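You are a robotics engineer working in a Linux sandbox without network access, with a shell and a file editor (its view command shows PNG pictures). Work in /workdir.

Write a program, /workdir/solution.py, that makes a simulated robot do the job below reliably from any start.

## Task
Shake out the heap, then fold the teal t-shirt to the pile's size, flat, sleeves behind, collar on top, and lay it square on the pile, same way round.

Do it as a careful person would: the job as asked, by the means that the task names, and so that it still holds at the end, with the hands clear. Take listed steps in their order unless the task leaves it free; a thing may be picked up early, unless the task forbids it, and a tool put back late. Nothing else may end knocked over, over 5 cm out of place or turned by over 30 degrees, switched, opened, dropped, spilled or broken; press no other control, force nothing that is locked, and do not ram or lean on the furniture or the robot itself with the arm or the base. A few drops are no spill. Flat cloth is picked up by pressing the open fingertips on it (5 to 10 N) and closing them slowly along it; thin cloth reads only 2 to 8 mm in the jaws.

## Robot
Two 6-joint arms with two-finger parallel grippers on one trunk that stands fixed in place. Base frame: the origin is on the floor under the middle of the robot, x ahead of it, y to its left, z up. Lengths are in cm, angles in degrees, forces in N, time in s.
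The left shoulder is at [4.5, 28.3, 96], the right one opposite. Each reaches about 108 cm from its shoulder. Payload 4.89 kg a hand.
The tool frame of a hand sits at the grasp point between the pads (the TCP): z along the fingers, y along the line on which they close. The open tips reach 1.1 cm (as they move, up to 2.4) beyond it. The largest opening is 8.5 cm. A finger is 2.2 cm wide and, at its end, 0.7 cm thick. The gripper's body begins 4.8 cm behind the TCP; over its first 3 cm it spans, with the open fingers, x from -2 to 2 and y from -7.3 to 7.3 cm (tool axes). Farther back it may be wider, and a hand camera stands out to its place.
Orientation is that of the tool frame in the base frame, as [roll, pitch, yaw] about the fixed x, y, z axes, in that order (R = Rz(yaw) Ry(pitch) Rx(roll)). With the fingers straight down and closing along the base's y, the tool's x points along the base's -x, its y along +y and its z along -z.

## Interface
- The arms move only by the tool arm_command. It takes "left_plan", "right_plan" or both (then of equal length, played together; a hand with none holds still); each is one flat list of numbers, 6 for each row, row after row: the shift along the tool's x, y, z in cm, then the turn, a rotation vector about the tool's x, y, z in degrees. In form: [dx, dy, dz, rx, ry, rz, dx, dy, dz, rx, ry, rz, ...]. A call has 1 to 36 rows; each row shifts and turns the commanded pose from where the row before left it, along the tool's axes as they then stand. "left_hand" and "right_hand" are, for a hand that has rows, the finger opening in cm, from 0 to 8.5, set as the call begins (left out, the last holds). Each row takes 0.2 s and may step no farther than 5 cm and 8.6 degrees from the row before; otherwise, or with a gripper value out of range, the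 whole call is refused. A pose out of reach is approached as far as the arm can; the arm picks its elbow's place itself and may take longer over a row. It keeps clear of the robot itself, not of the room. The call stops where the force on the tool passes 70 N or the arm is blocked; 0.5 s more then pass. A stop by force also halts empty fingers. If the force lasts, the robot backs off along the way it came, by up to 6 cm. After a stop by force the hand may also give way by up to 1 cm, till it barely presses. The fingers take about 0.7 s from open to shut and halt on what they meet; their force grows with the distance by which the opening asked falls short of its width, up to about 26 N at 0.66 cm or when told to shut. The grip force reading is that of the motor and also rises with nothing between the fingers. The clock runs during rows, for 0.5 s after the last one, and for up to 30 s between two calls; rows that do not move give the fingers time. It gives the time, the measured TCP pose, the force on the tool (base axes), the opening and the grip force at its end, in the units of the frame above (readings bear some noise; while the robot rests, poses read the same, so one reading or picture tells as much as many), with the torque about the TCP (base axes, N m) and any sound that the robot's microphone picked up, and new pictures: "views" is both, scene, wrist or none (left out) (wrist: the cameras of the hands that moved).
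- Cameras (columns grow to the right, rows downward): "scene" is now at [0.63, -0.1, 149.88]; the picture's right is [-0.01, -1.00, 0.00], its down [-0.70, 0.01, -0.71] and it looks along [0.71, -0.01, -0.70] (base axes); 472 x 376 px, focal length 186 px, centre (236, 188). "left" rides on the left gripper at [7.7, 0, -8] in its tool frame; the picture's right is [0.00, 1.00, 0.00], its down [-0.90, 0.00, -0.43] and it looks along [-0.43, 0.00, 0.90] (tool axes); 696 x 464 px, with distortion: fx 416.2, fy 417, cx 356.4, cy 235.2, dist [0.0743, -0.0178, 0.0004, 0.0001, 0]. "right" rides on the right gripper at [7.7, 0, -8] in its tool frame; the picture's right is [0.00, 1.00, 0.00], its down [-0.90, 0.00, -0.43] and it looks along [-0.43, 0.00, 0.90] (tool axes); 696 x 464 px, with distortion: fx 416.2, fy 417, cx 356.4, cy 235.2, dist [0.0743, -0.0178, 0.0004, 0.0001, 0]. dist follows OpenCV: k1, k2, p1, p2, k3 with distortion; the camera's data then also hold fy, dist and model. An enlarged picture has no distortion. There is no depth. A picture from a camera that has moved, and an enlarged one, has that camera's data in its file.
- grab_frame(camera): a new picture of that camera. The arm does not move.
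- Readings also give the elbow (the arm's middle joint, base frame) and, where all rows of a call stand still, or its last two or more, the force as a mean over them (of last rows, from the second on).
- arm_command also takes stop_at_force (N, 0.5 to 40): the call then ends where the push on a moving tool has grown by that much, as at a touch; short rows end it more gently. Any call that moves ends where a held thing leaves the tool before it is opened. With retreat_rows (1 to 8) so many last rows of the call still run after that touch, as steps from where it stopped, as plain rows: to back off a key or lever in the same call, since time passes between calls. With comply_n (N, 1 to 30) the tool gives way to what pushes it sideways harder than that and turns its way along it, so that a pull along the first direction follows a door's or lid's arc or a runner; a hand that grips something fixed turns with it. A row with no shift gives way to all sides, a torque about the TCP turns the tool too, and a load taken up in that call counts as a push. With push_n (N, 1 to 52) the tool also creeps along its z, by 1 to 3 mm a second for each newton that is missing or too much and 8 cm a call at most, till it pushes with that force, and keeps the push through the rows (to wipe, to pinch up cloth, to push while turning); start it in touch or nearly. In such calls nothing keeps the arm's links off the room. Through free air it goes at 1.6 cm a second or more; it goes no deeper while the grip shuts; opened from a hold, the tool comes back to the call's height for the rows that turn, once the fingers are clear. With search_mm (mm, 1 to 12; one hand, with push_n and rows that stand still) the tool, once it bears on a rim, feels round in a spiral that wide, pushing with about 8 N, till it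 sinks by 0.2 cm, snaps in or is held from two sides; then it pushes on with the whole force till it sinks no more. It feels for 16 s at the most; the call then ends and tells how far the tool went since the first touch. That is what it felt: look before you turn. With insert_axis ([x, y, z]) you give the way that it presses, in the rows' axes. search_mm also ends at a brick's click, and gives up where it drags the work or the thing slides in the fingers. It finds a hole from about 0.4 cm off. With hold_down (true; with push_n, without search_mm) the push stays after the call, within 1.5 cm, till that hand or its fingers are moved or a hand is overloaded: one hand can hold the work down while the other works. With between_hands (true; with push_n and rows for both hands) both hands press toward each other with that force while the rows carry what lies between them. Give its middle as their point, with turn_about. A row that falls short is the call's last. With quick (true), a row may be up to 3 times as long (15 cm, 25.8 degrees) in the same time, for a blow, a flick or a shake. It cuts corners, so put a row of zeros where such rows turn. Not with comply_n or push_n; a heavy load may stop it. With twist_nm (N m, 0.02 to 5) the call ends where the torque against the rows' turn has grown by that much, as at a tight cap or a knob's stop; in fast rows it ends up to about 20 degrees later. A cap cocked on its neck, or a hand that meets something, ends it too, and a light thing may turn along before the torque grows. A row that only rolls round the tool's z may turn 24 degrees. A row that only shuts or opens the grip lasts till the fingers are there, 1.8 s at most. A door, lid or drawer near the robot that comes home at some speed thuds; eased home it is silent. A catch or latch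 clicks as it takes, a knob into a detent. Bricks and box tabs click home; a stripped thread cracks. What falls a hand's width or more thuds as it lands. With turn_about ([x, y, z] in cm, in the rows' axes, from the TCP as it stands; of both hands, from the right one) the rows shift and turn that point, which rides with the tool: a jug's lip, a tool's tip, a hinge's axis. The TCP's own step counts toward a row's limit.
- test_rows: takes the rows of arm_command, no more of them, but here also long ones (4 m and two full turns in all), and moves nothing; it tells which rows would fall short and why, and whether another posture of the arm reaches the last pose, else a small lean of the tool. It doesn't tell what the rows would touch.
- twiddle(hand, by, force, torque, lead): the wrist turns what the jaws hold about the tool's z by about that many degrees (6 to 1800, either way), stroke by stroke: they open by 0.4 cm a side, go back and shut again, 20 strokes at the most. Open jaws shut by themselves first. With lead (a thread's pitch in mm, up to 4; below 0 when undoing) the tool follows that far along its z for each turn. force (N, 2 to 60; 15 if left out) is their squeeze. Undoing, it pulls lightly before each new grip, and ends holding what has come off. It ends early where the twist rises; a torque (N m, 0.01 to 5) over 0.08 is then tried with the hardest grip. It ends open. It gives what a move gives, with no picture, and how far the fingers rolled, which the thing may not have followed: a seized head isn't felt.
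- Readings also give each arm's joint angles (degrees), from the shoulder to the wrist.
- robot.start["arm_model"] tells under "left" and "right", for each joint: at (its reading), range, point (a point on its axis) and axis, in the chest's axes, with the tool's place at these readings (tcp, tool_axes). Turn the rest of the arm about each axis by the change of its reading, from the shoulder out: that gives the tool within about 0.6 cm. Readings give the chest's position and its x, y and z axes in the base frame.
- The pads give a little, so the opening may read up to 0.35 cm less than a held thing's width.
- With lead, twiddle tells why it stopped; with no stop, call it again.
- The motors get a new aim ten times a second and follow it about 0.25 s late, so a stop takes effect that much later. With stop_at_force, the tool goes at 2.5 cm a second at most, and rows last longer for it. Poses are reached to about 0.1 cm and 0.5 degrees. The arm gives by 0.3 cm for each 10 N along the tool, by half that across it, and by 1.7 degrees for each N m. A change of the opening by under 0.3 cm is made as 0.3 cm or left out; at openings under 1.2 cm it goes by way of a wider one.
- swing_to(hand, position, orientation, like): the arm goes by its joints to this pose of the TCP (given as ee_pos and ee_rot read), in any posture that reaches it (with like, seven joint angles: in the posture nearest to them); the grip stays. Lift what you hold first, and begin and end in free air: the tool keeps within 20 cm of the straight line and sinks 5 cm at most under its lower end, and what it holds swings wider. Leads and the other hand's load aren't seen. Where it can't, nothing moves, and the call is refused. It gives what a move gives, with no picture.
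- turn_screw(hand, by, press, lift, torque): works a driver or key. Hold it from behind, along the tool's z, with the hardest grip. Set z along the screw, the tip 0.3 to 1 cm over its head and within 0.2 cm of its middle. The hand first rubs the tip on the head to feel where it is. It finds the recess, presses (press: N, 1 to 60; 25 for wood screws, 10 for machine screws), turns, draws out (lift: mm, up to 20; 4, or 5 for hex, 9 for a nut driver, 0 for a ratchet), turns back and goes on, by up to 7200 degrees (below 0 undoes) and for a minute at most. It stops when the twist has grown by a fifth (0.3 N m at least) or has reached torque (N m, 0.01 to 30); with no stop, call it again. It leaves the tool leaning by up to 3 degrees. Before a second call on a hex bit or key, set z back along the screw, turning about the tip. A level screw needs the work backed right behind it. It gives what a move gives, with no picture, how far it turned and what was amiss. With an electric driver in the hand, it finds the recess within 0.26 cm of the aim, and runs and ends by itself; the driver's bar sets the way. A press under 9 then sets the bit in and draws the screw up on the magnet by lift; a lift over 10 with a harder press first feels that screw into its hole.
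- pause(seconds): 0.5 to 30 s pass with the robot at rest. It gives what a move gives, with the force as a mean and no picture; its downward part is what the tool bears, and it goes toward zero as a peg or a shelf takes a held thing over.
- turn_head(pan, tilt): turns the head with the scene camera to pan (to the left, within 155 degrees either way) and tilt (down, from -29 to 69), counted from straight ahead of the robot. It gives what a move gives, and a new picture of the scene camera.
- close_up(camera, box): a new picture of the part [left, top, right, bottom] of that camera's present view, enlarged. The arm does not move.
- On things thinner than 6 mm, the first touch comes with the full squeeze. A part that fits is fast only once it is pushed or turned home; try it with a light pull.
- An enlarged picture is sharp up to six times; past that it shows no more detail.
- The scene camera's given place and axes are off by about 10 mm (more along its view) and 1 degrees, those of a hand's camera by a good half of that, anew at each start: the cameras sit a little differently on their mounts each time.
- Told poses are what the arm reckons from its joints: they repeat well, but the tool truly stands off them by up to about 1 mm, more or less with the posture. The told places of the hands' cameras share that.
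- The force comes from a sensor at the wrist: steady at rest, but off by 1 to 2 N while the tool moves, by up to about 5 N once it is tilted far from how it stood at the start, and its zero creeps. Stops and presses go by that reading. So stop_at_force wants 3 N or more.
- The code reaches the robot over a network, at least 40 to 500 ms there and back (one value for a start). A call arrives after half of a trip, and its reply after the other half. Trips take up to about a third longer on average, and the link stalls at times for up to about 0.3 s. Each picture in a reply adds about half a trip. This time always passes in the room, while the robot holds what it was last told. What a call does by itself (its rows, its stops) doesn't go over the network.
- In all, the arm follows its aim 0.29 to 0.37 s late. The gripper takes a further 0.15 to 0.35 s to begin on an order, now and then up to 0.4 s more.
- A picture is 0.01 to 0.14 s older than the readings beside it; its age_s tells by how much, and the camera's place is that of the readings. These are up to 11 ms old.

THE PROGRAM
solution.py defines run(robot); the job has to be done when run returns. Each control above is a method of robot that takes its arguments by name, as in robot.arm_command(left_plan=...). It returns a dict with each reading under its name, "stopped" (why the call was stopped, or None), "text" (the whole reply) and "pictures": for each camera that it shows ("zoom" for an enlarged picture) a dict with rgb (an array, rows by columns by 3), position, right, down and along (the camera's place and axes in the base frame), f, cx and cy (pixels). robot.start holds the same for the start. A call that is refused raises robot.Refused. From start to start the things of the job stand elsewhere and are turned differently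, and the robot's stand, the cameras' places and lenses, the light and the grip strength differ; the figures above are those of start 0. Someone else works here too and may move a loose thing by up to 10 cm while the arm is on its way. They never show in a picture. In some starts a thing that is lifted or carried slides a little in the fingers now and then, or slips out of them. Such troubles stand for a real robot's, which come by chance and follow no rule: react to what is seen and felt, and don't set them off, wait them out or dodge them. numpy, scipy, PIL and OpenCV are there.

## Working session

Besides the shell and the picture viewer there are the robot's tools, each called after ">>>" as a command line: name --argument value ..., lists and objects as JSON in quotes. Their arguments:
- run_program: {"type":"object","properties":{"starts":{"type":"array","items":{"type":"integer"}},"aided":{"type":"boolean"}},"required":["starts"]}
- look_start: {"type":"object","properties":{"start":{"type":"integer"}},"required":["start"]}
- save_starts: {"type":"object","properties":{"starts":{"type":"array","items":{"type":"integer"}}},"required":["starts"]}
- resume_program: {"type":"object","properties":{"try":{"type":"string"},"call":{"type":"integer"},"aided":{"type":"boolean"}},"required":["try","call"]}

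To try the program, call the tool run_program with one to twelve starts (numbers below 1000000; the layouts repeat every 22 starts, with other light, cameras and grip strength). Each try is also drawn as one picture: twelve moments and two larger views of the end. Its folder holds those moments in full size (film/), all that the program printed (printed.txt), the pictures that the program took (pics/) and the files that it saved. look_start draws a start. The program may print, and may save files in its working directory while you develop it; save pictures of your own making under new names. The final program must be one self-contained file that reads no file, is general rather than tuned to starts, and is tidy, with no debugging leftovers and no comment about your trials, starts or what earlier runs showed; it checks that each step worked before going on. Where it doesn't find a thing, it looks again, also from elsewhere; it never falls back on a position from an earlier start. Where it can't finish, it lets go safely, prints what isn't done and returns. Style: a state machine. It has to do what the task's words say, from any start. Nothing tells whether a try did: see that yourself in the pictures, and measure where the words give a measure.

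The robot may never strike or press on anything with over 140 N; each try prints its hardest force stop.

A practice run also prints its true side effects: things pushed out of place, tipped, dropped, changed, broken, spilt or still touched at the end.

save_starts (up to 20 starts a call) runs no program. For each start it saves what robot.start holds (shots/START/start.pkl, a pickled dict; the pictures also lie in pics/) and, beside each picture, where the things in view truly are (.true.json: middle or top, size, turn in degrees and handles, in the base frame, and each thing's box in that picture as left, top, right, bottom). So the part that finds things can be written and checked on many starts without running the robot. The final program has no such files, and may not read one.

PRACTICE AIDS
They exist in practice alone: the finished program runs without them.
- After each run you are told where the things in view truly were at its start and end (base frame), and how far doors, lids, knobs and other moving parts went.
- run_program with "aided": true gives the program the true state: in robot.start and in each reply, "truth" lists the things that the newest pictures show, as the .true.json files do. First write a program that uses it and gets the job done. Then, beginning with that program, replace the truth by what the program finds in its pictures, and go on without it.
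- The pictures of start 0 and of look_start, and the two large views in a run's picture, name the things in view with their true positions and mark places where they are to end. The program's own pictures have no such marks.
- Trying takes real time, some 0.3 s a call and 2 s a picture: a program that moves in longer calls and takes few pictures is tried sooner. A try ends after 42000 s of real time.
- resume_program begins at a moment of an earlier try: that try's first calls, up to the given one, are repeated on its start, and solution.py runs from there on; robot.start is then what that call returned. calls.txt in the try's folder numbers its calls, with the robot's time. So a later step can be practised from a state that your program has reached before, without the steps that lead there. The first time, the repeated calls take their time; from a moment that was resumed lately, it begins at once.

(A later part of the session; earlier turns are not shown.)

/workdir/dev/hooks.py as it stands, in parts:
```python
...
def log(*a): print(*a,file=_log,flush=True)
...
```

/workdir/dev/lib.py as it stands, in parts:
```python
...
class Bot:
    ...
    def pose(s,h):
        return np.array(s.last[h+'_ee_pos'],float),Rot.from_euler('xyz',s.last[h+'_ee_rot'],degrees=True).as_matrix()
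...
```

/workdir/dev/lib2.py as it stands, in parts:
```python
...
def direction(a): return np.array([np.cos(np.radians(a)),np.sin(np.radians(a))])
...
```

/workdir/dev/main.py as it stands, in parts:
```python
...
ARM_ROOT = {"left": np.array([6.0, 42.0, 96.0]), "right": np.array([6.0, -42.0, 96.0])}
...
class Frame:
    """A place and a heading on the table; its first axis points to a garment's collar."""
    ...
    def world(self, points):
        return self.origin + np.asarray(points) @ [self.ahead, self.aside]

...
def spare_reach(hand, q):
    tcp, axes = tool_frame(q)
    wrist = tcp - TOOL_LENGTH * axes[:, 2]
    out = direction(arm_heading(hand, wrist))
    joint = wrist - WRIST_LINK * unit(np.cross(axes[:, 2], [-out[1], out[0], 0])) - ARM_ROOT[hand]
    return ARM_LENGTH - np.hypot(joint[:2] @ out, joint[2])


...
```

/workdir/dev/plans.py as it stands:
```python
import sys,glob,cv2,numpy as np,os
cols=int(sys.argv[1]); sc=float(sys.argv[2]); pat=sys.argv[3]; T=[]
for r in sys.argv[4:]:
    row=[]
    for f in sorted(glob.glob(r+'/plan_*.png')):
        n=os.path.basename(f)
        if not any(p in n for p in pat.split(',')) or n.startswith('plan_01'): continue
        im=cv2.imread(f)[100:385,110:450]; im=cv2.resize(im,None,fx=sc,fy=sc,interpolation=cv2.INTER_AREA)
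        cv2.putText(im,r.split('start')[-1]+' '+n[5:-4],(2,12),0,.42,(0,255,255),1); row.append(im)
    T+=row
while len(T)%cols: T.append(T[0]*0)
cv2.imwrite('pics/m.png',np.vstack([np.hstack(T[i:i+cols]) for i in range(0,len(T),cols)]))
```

View /workdir/pics/m2.png

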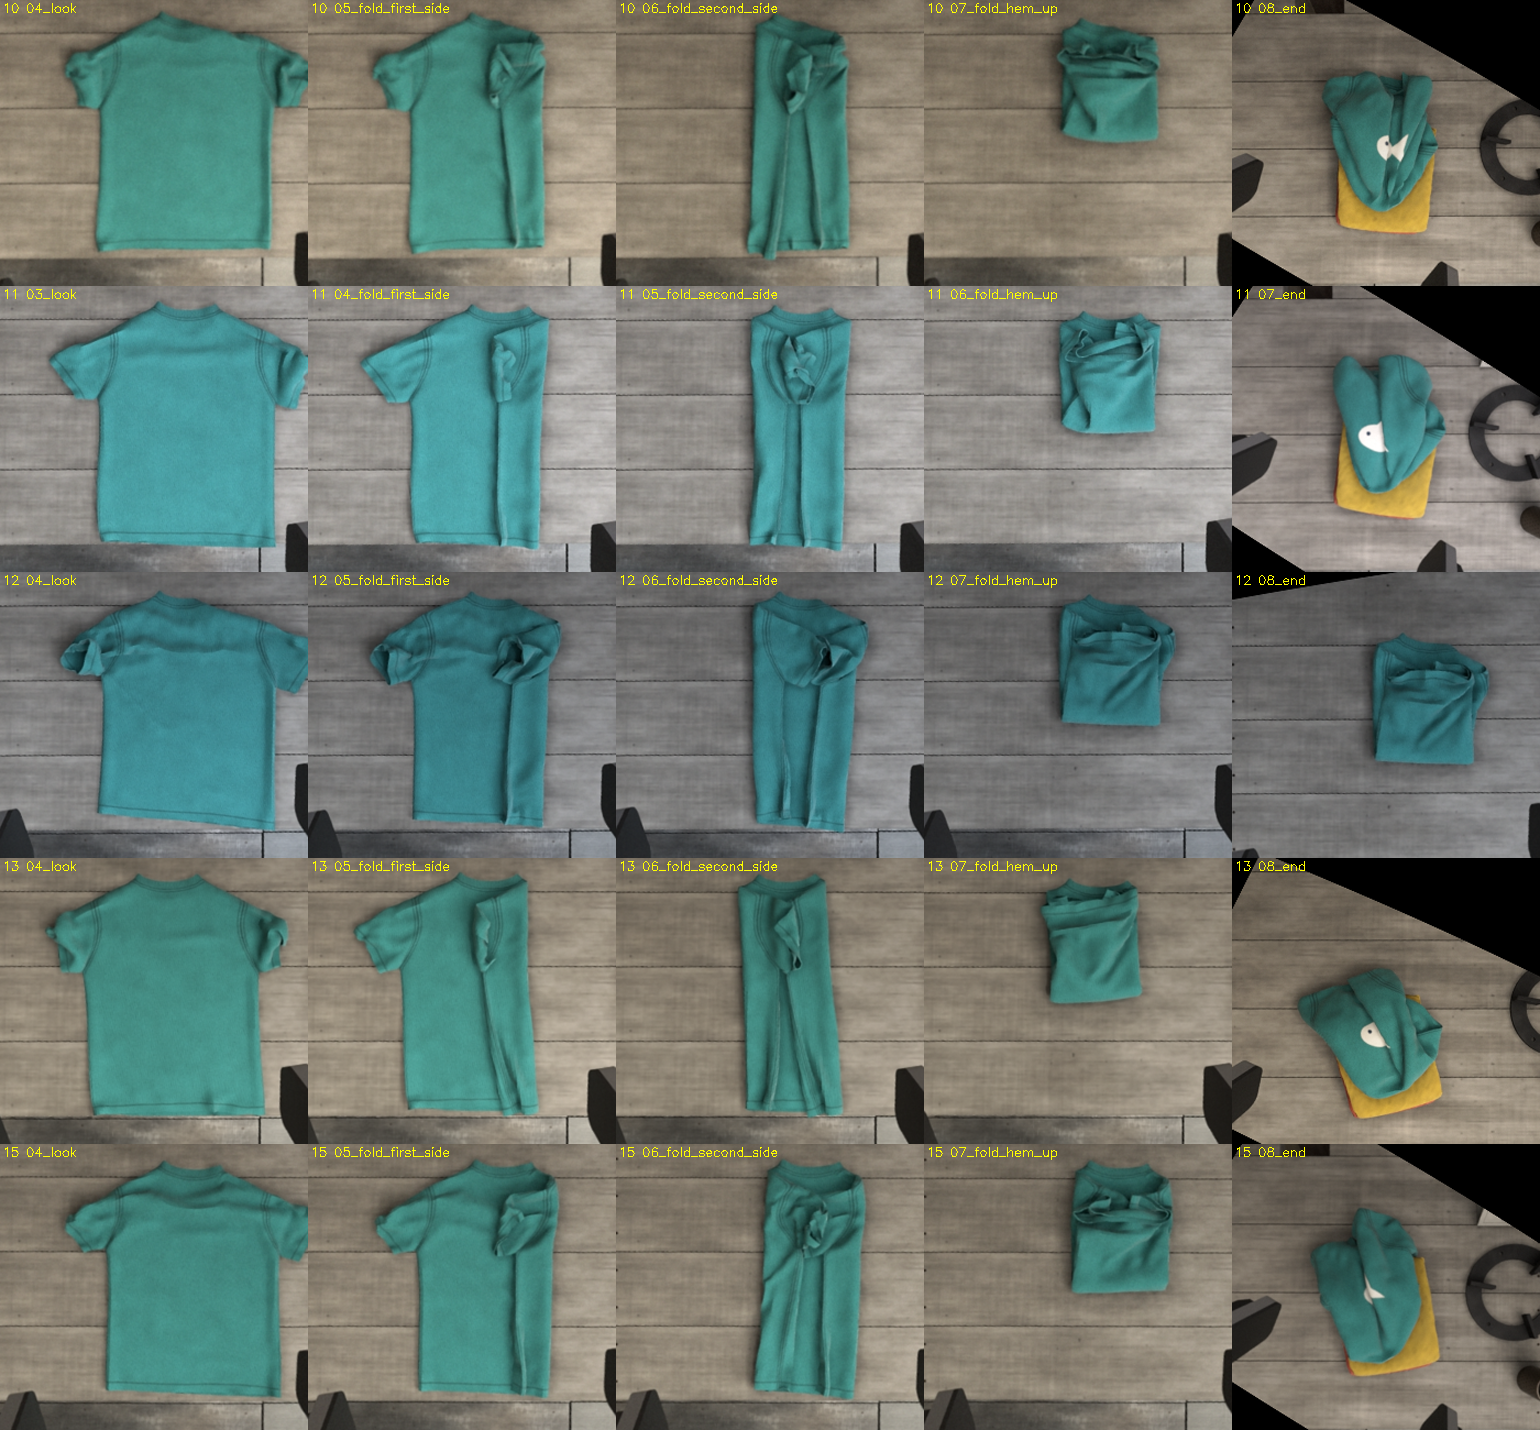

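View /workdir/pics/m.png

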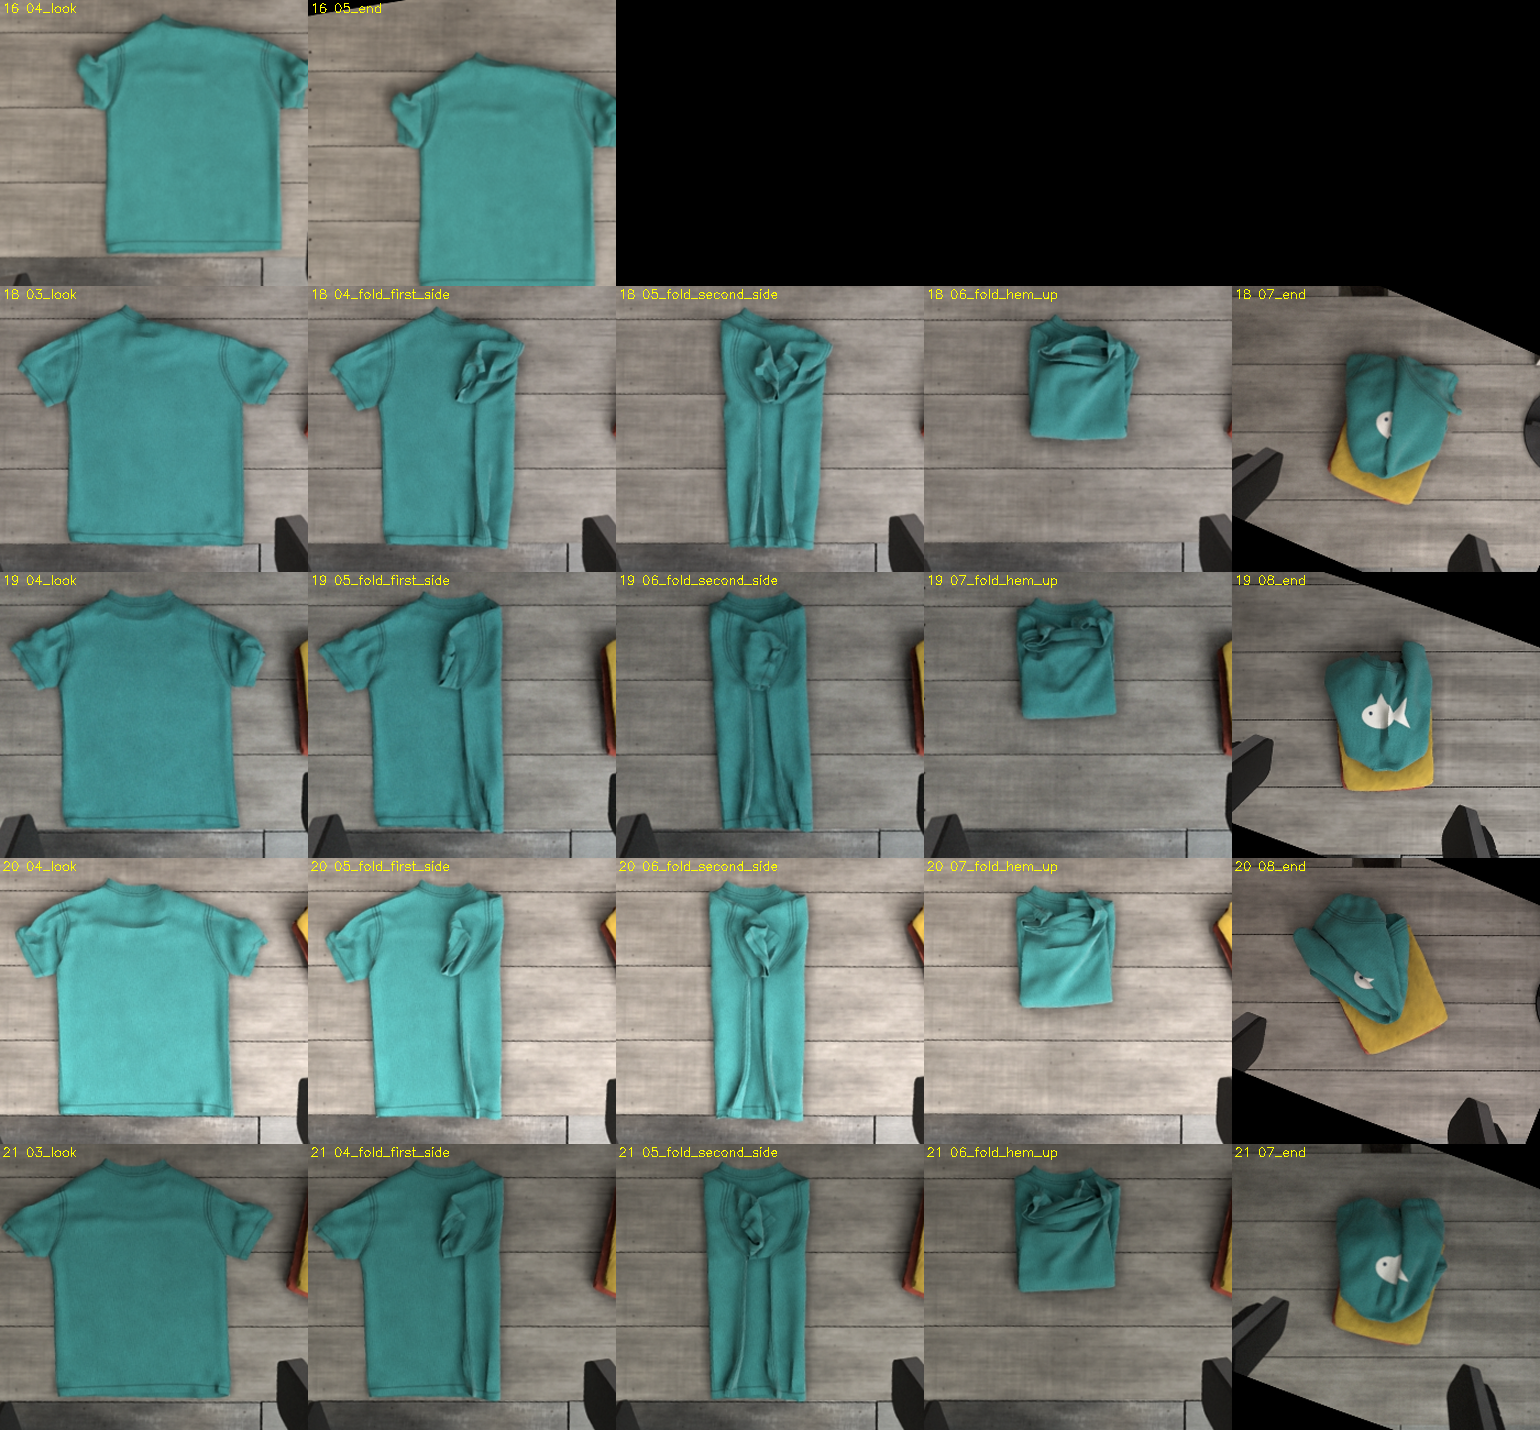

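```bash
cd /workdir; which gcc cc g++ clang tcc as ld rustc go; python3 -c "import numba" ; python3 -m pip list 2>/dev/null | head -40; for r in 10 11 12 13 18 21; do grep -o "real=[0-9]*" runs/014_start$r/log.txt | cut -d= -f2 | paste -sd+ | python3 -c "print(eval(input()))"; done; sed -n '/fold_hem_up/,$p' runs/014_start21/log.txt | cut -c1-250; tail -8 runs/014_start12/log.txt | cut -c1-200;  tail -8 runs/014_start16/log.txt | cut -c1-200
```

```text
2567
2074
2351
2554
2130
2178
===== fold_hem_up
[86] t=170.2 real=2 l:[ 62.8  18.   80.1 -89.9   0.1 -10.2] w3.0 f[0.0, -0.3, -0.3] r:[62.6  5.3 80.  90.5  0.3  9.9] w2.96 f[-0.7, 0.0, 0.2] 
[87] t=171.6 real=6 l:[ 62.8  18.1  74.5 -89.5  -0.   -9.8] w3.04 f[0.1, -0.6, 0.5] r:[62.3  5.4 74.4 90.5 -0.2  9.9] w2.96 f[-0.5, 0.4, 0.5] 
[88] t=172.9 real=15 l:[ 62.8  18.   74.  -89.5  -0.   -9.8] w3.04 f[0.4, -0.9, -0.1] r:[62.4  5.5 73.9 90.4 -0.2  9.9] w2.96 f[-0.7, 0.1, 0.4] 
[89] t=178.9 real=89 l:[ 63.   18.   73.6 -89.6   0.2  -9.8] w0.36 f[2.3, 0.0, 8.1] r:[62.4  5.7 73.6 90.4 -0.3  9.9] w0.44 f[0.6, -0.7, 6.5] 
[90] t=184.1 real=72 l:[ 95.9  18.3  75.4 -89.6   0.7 -10.2] w0.32 f[0.4, -0.5, 0.3] r:[96.6  5.6 75.5 90.1 20.6 17.6] w0.4 f[-0.8, 0.2, 0.4] 
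[91] close_up {'camera': 'scene', 'box': [150, 70, 338, 220]} {'own_corners': [[95.1, 8.7, 78.0], [95.9, 17.9, 75.9], [92.3, 13.8, 74.3], [93.0, 9.4, 74.5]], 'neck': [101.9, 12.9, 73.2], 'lies_open': 0.27, 'top_z': 78.0}
[92] grab_frame {'camera': 'left'} {'own_corners': [[95.1, 8.7, 78.0], [95.9, 17.9, 75.9], [92.3, 13.8, 74.2], [93.0, 9.4, 74.5]], 'neck': [101.9, 12.9, 73.2], 'lies_open': 0.27, 'top_z': 78.0}
[93] grab_frame {'camera': 'right'} {'own_corners': [[95.1, 8.7, 78.0], [95.9, 17.9, 75.9], [92.3, 13.8, 74.2], [93.0, 9.4, 74.5]], 'neck': [101.9, 12.9, 73.2], 'lies_open': 0.27, 'top_z': 78.0}
[94] t=188.3 real=42 l:[ 96.   18.3  75.4 -89.6   0.7 -10.2] w3.52 f[0.6, -0.6, 0.8] r:[96.6  5.6 75.6 90.2 20.7 17.6] w3.48 f[0.2, 0.1, 0.2] 
[95] t=189.8 real=17 l:[ 95.8  20.4  87.2 -89.4   2.9 -10.1] w3.52 f[-0.1, -0.9, -0.5] r:[92.5  2.1 86.2 90.2 20.8 17.7] w3.52 f[-0.1, 0.2, -0.5] 
[96] t=192.6 real=6 l:[  75.5   10.9  128.1 -171.5   24.8    3.5] w8.52 f[-2.1, 0.8, -0.5] r:[ 75.8 -29.  128.1 157.1  22.6  -9.9] w8.48 f[0.8, 0.3, -0.5] 
[97] grab_frame {'camera': 'left'} {'own_corners': [[100.4, 9.8, 74.8], [97.2, 18.2, 76.0], [92.2, 13.8, 74.3], [92.9, 9.5, 74.6]], 'neck': [101.9, 12.9, 73.2], 'lies_open': 0.27, 'top_z': 78.0}
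SEE area 388 print False
BOX [91.4 11.7] 0.4 [-11.3  -9.4] [11.3  9.4]
===== lay_on_pile
[98] t=194.4 real=1 r:[ 75.8 -29.  128.  157.   23.2  -9.8] w8.48 f[1.0, 0.3, -0.2] 
[99] grab_frame {'camera': 'right'} {'own_corners': [[100.4, 9.8, 74.8], [97.2, 18.2, 76.0], [92.2, 13.8, 74.3], [92.9, 9.5, 74.6]], 'neck': [101.9, 12.9, 73.2], 'lies_open': 0.27, 'top_z': 78.0}
[100] t=196.9 real=1 r:[ 86.4 -24.5 107.1 160.2  23.5  -8.6] w8.48 f[0.9, 0.3, 0.4] 
[101] grab_frame {'camera': 'right'} {'own_corners': [[100.4, 9.8, 74.8], [97.2, 18.2, 76.0], [92.2, 13.8, 74.3], [92.9, 9.5, 74.6]], 'neck': [101.9, 12.9, 73.2], 'lies_open': 0.27, 'top_z': 78.0}
[102] t=200.2 real=2 l:[ 54.1  36.  105.2  -0.    0.   -0.1] w8.52 f[-0.3, -0.4, 0.3] 
[103] t=202.3 real=1 r:[82.7 11.8 89.3 90.3  3.5 10. ] w3.0 f[-0.5, -0.2, -0.7] 
[104] t=204.1 real=4 r:[82.7 11.6 75.7 90.5 -0.1  8.2] w3.0 f[-0.1, -0.1, 0.2] 
[105] t=205.4 real=12 r:[82.8 11.7 75.1 90.5  0.   8.2] w3.0 f[0.0, 0.1, 0.3] 
[106] t=211.4 real=82 r:[82.8 12.  73.7 90.5  0.   8.2] w0.36 f[-1.4, -0.8, 6.1] 
[107] t=219.7 real=90 r:[103.9 -28.5 100.  258.3  27.1  -8. ] w0.32 f[1.2, 0.8, -0.2] 
[108] t=224.3 real=46 r:[  82.   -23.7   78.4 -102.2   -1.3   -7.8] w0.32 f[2.3, -0.2, 0.8] 
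[109] close_up {'camera': 'scene', 'box': [150, 70, 338, 220]} {'own_corners': [[95.0, -21.7, 77.3], [96.1, -27.8, 77.3], [99.9, -29.9, 73.1], [101.8, -23.1, 74.0]], 'neck': [102.2, -31.2, 74.2], 'lies_open': 0.27, 'top_z': 81.7}
[110] grab_frame {'camera': 'right'} {'own_corners': [[95.0, -21.7, 77.3], [96.1, -27.8, 77.3], [99.9, -29.9, 73.1], [101.8, -23.1, 74.0]], 'neck': [102.2, -31.2, 74.2], 'lies_open': 0.27, 'top_z': 81.7}
[111] t=227.0 real=18 r:[  82.   -23.7   78.3 -102.2   -1.4   -7.8] w3.52 f[0.5, -0.1, -0.2] 
[112] t=228.6 real=9 r:[  82.3  -22.    90.2 -102.2   -1.4   -7.8] w3.52 f[-0.1, -0.2, -0.5] 
PILE 73.1267607256497 60.32782000829742 [ 89.  -25.3] -11.9 [21.8 18. ] 76.88 {'name': 'folded small t-shirt', 'centre': [89.2, -25.5, 76.1], 'size': [18.9, 22.9, 2.1], 'yaw': -103.0, 'tilt': 0, 'foot_top_z': [75.1, 77.2]}
===== inspect
[113] t=232.3 real=2 r:[  86.7  -24.5  111.1 -199.7   23.2   -8.1] w8.52 f[1.1, 0.4, -0.4] 
[114] grab_frame {'camera': 'right'} {'own_corners': [[95.0, -21.7, 77.3], [96.1, -27.8, 77.3], [99.9, -29.9, 73.1], [101.9, -23.1, 73.9]], 'neck': [102.3, -31.2, 74.0], 'lies_open': 0.27, 'top_z': 82.0}
BOX [ 92.9 -26. ] -0.9 [-11.2  -9.9] [11.2  9.9]
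[132] grab_frame {'camera': 'right'} {'own_corners': [[97.2, 2.7, 74.8], [96.0, 5.6, 75.2], [93.1, 0.1, 74.9], [94.0, 0.1, 73.8]], 'neck': [101.4, 2.3, 73.2], 'lies_open': 0.29, 'top_z': 78.0}
[133] t=246.4 real=1 l:[ 54.1  36.  105.   -0.2   0.1  -0. ] w8.51 f[-0.2, -0.5, 1.0] 
[134] t=248.6 real=1 r:[81.7  3.6 89.  86.5 -0.3  0.1] w3.01 f[-0.7, -0.4, 0.0] 
[135] t=250.3 real=2 r:[81.9  3.5 75.6 86.5  0.   0.2] w3.01 f[0.0, -0.8, 1.1] 
[136] t=251.5 real=7 r:[81.9  3.5 75.1 86.5  0.1  0.2] w3.01 f[-0.2, -0.2, -0.2] 
[137] t=257.3 real=46 r:[81.9  3.5 73.5 86.5  0.2  0.1] w0.0 f[-1.1, -0.8, 6.9] 
TROUBLE the right hand does not hold the cloth
PILE 72.98185919255474 59.535082247375115 [ 79.3 -33.9] -9.0 [21.9 18.1] 76.82 {'name': 'folded small t-shirt', 'centre': [79.1, -34.3, 74.0], 'size': [18.9, 22.9, 2.1], 'yaw': -103.0, 'tilt': 0, 'foo
FIT 125 0.39 [104.5   3.7] 1.0
===== fold_first_side
[90] t=154.9 real=2 l:[ 64.1 -10.9  80.2  -0.8   0.1  -0. ] w2.96 f[0.0, -0.6, 0.8] r:[ 92.2 -16.4  80.2  -0.7  -0.   -0.1] w3.0 f[-0.3, 0.6, 0.1] 
[91] t=156.0 real=5 l:[ 64.  -10.9  74.   -0.9   0.1  -0. ] w2.96 f[0.1, -0.3, 0.7] r:[ 92.3 -16.3  74.   -0.6  -0.   -0.1] w3.0 f[-0.2, 0.4, 0.4] 
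[92] t=157.1 real=12 l:[ 64.  -10.9  73.5  -0.9   0.1  -0. ] w2.96 f[0.7, -1.0, 1.0] r:[ 92.4 -16.3  73.5  -0.6  -0.   -0.1] w3.04 f[0.0, -0.2, 0.5] 
[93] t=159.3 real=34 l:[ 64.  -10.9  73.2  -0.8   0.2  -0. ] w0.0 f[-1.1, 0.0, 6.6] r:[ 92.4 -16.2  73.3  -1.    0.3   0.1] w0.44 f[0.3, 1.7, 6.0] 
TROUBLE the left hand does not hold the cloth
BOX [104.5   3.7] 1.0 [-43.4 -22.5] [-0.3 20.6]which: no gcc in (/usr/local/sbin:/usr/local/bin:/usr/sbin:/usr/bin:/sbin:/bin)
which: no cc in (/usr/local/sbin:/usr/local/bin:/usr/sbin:/usr/bin:/sbin:/bin)
which: no g++ in (/usr/local/sbin:/usr/local/bin:/usr/sbin:/usr/bin:/sbin:/bin)
which: no clang in (/usr/local/sbin:/usr/local/bin:/usr/sbin:/usr/bin:/sbin:/bin)
which: no tcc in (/usr/local/sbin:/usr/local/bin:/usr/sbin:/usr/bin:/sbin:/bin)
which: no as in (/usr/local/sbin:/usr/local/bin:/usr/sbin:/usr/bin:/sbin:/bin)
which: no ld in (/usr/local/sbin:/usr/local/bin:/usr/sbin:/usr/bin:/sbin:/bin)
which: no rustc in (/usr/local/sbin:/usr/local/bin:/usr/sbin:/usr/bin:/sbin:/bin)
which: no go in (/usr/local/sbin:/usr/local/bin:/usr/sbin:/usr/bin:/sbin:/bin)
Traceback (most recent call last):
  File "<string>", line 1, in <module>
    import numba
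ModuleNotFoundError: No module named 'numba'
```

```bash
cd /workdir; python3 dev/plans.py 7 0.62 look runs/014_start*
```

```text
(no output)
```

View /workdir/pics/m.png

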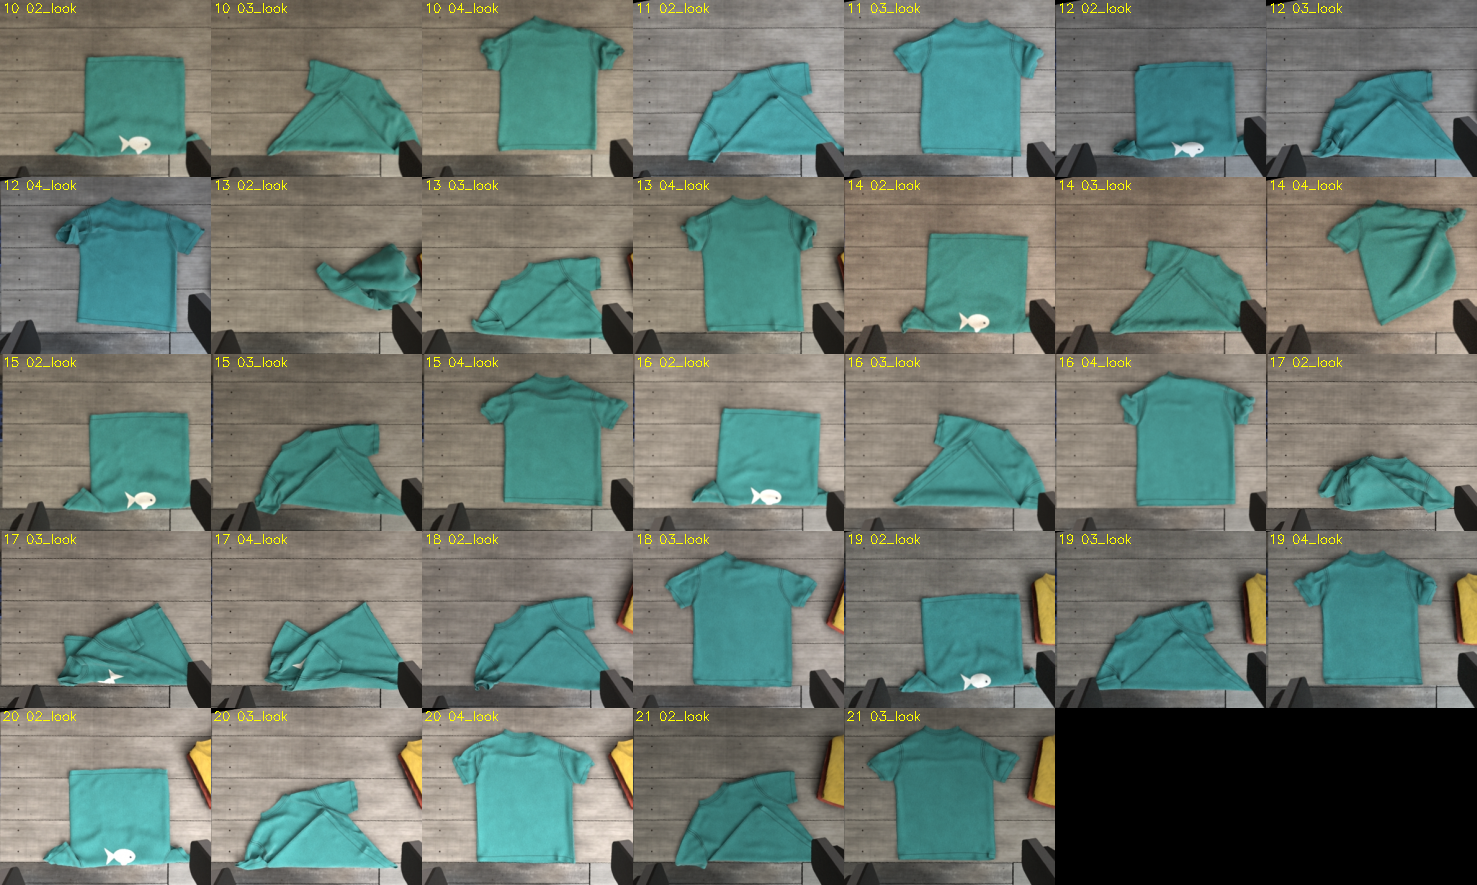

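```bash
cd /workdir; cat > dev/t7.py <<'E'
import sys,numpy as np
sys.path.insert(0,'dev'); from main import *
for z in (74,78.5,85,97):
    out=[]
    for lean in (0,15,30,40,50,60,70,80):
        best=(0,0)
        for dl in range(-40,41,10):
            lo,hi=60,130
            for _ in range(20):
                d=(lo+hi)/2; xy=ARM_ROOT['left'][:2]+d*direction(-50)
                q=pose(xy,z,0,lean*direction(-50+dl))
                if spare_reach('left',q)>0.6: lo=d
                else: hi=d
            best=max(best,(round(lo,1),dl))
        out.append(f'{lean}:{best[0]}({best[1]})')
    print(z,*out)
import glob,re,ast
P={}
for f in glob.glob('runs/01[34]_start*/log.txt'):
    for l in open(f):
        m=re.match(r'PILE \S+ \S+ \[ *(\S+) +(\S+) *\] (\S+)',l)
        if m: P[int(f.split('start')[1].split('/')[0])]=[float(x) for x in m.groups()]
for k in sorted(P):
    F=Frame(P[k][:2],P[k][2]); d=lambda p:round(float(np.linalg.norm(F.world(p)-ARM_ROOT['left'][:2])),1)
    print(k,P[k],'centre',d((0,0)),'near-right',d((-9,-7)),'near-mid',d((-9,-2)),'near-left',d((-10,7)),'far-left',d((10,7)),'right far-right',round(float(np.linalg.norm(F.world((7,-7))-ARM_ROOT['right'][:2])),1))
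E
python3 dev/t7.py; cat dev/dry2.py
```

```text
74 0:91.8(40) 15:98.5(0) 30:103.9(0) 40:106.4(0) 50:107.9(0) 60:108.3(0) 70:107.4(0) 80:105.4(0)
78.5 0:91.5(40) 15:98.3(0) 30:104.0(0) 40:106.7(0) 50:108.5(0) 60:109.1(0) 70:108.6(0) 80:106.8(0)
85 0:90.5(40) 15:97.6(0) 30:103.7(0) 40:106.7(0) 50:108.8(0) 60:109.9(0) 70:109.7(0) 80:108.4(0)
97 0:87.2(40) 15:94.9(0) 30:101.7(0) 40:105.4(0) 50:108.2(0) 60:109.9(0) 70:110.5(0) 80:109.9(0)
0 [87.7, -32.8, 25.3] centre 110.8 near-right 114.4 near-mid 109.6 near-left 100.7 far-left 108.7 right far-right 91.2
1 [90.2, -28.4, -18.4] centre 109.8 near-right 104.4 near-mid 102.2 near-left 97.9 far-left 116.9 right far-right 88.8
2 [80.2, -31.3, 18.5] centre 104.3 near-right 107.1 near-mid 102.4 near-left 93.7 far-left 103.3 right far-right 83.3
3 [77.5, -40.0, 2.6] centre 108.8 near-right 109.3 near-mid 105.1 near-left 97.2 far-left 110.2 right far-right 78.9
4 [82.7, -25.3, 8.2] centre 102.0 near-right 102.1 near-mid 98.0 near-left 90.3 far-left 103.9 right far-right 85.3
5 [85.9, -32.4, -17.0] centre 109.2 near-right 104.6 near-mid 102.1 near-left 97.1 far-left 115.6 right far-right 84.6
6 [81.3, -38.4, -22.8] centre 110.2 near-right 105.3 near-mid 102.9 near-left 98.2 far-left 116.9 right far-right 79.2
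7 [80.1, -27.3, -20.5] centre 101.5 near-right 96.3 near-mid 94.1 near-left 89.6 far-left 108.5 right far-right 78.4
8 [85.4, -36.2, 19.5] centre 111.4 near-right 114.3 near-mid 109.7 near-left 100.9 far-left 110.2 right far-right 88.3
9 [85.9, -31.1, 11.4] centre 108.3 near-right 109.2 near-mid 104.9 near-left 96.8 far-left 109.2 right far-right 88.3
10 [82.4, -38.2, -3.4] centre 110.8 near-right 109.5 near-mid 105.8 near-left 98.7 far-left 113.9 right far-right 83.1
11 [82.9, -40.7, -7.2] centre 112.9 near-right 111.1 near-mid 107.6 near-left 100.8 far-left 116.7 right far-right 83.2
12 [79.3, -33.9, -9.0] centre 105.5 near-right 103.1 near-mid 99.8 near-left 93.3 far-left 109.9 right far-right 79.1
13 [78.3, -32.3, 15.6] centre 103.7 near-right 106.1 near-mid 101.5 near-left 92.9 far-left 103.0 right far-right 81.1
14 [90.0, -35.6, -8.0] centre 114.4 near-right 111.5 near-mid 108.3 near-left 102.2 far-left 119.1 right far-right 90.0
15 [83.1, -41.4, 11.3] centre 113.6 near-right 115.4 near-mid 110.9 near-left 102.5 far-left 113.5 right far-right 85.5
16 [81.0, -38.1, -14.1] centre 109.7 near-right 106.5 near-mid 103.5 near-left 97.5 far-left 114.9 right far-right 80.2
17 [79.0, -39.6, -15.6] centre 109.5 near-right 106.2 near-mid 103.2 near-left 97.3 far-left 114.7 right far-right 78.1
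18 [86.3, -30.1, -21.1] centre 107.9 near-right 102.5 near-mid 100.3 near-left 96.1 far-left 115.2 right far-right 84.4
19 [84.8, -24.5, 4.4] centre 103.1 near-right 102.2 near-mid 98.4 near-left 91.1 far-left 106.0 right far-right 87.0
20 [90.4, -27.0, 25.0] centre 109.0 near-right 112.0 near-mid 107.3 near-left 98.5 far-left 107.7 right far-right 94.4
21 [89.0, -25.3, -11.9] centre 106.9 near-right 102.6 near-mid 99.9 near-left 94.8 far-left 113.1 right far-right 88.8
def fake(job,poly,frame):
    plan=Plan(job.v,73); m=np.zeros(plan.rgb.shape[:2],np.uint8)
    cv2.fillPoly(m,[np.int32(plan.cell(frame.world(poly))[:,::-1])],1); job.shape=Shape(plan,blobs(m)[0]); job.frame=frame; return job.shape
def run(robot):
    job=Job(robot); job.survey(); job.v=dict(job.picture('right'),position=np.array([78,11,141.]))
    job.table+=11.5; job.pile_top+=11.5
    Arms.check_hold=lambda s,h:None
    Arms.stay=lambda s,*a,**k:None
    Arms.shake=lambda s,*a,**k:None
    yc={3:3,9:9,21:15}[which(robot)]
    F=Frame((103.5,yc),0)
    strip=np.array([(0,9.2),(-42,7.8),(-42,-7.8),(0,-9.2)]); packet=np.array([(0,9.2),(-22,8.5),(-22,-8.5),(0,-9.2)])
    Job.see_shirt=lambda s,*a:(s.go_overhead(),fake(s,packet,F))[1]
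    Job.see_pile=lambda s:None
    for name,poly,fr,fn in (('s1',RIM,F,lambda:job.fold_side(-1)),('s2',RIM,F,lambda:job.fold_side(1)),('x',strip,F,job.fold_hem_up),('pile',packet,F,job.lay_on_pile)):
        log('#####',name); job.go_overhead(); fake(job,poly,fr)
        try: fn()
        except Trouble as e:
            log('TROUBLE',e,[l for l in job.arms.last['text'].split('\n') if 'reach' in l])
            for h in sorted(HANDS,key=lambda h:job.arms.at(h)[0]):
                try: job.park(h)
                except Trouble: pass
```

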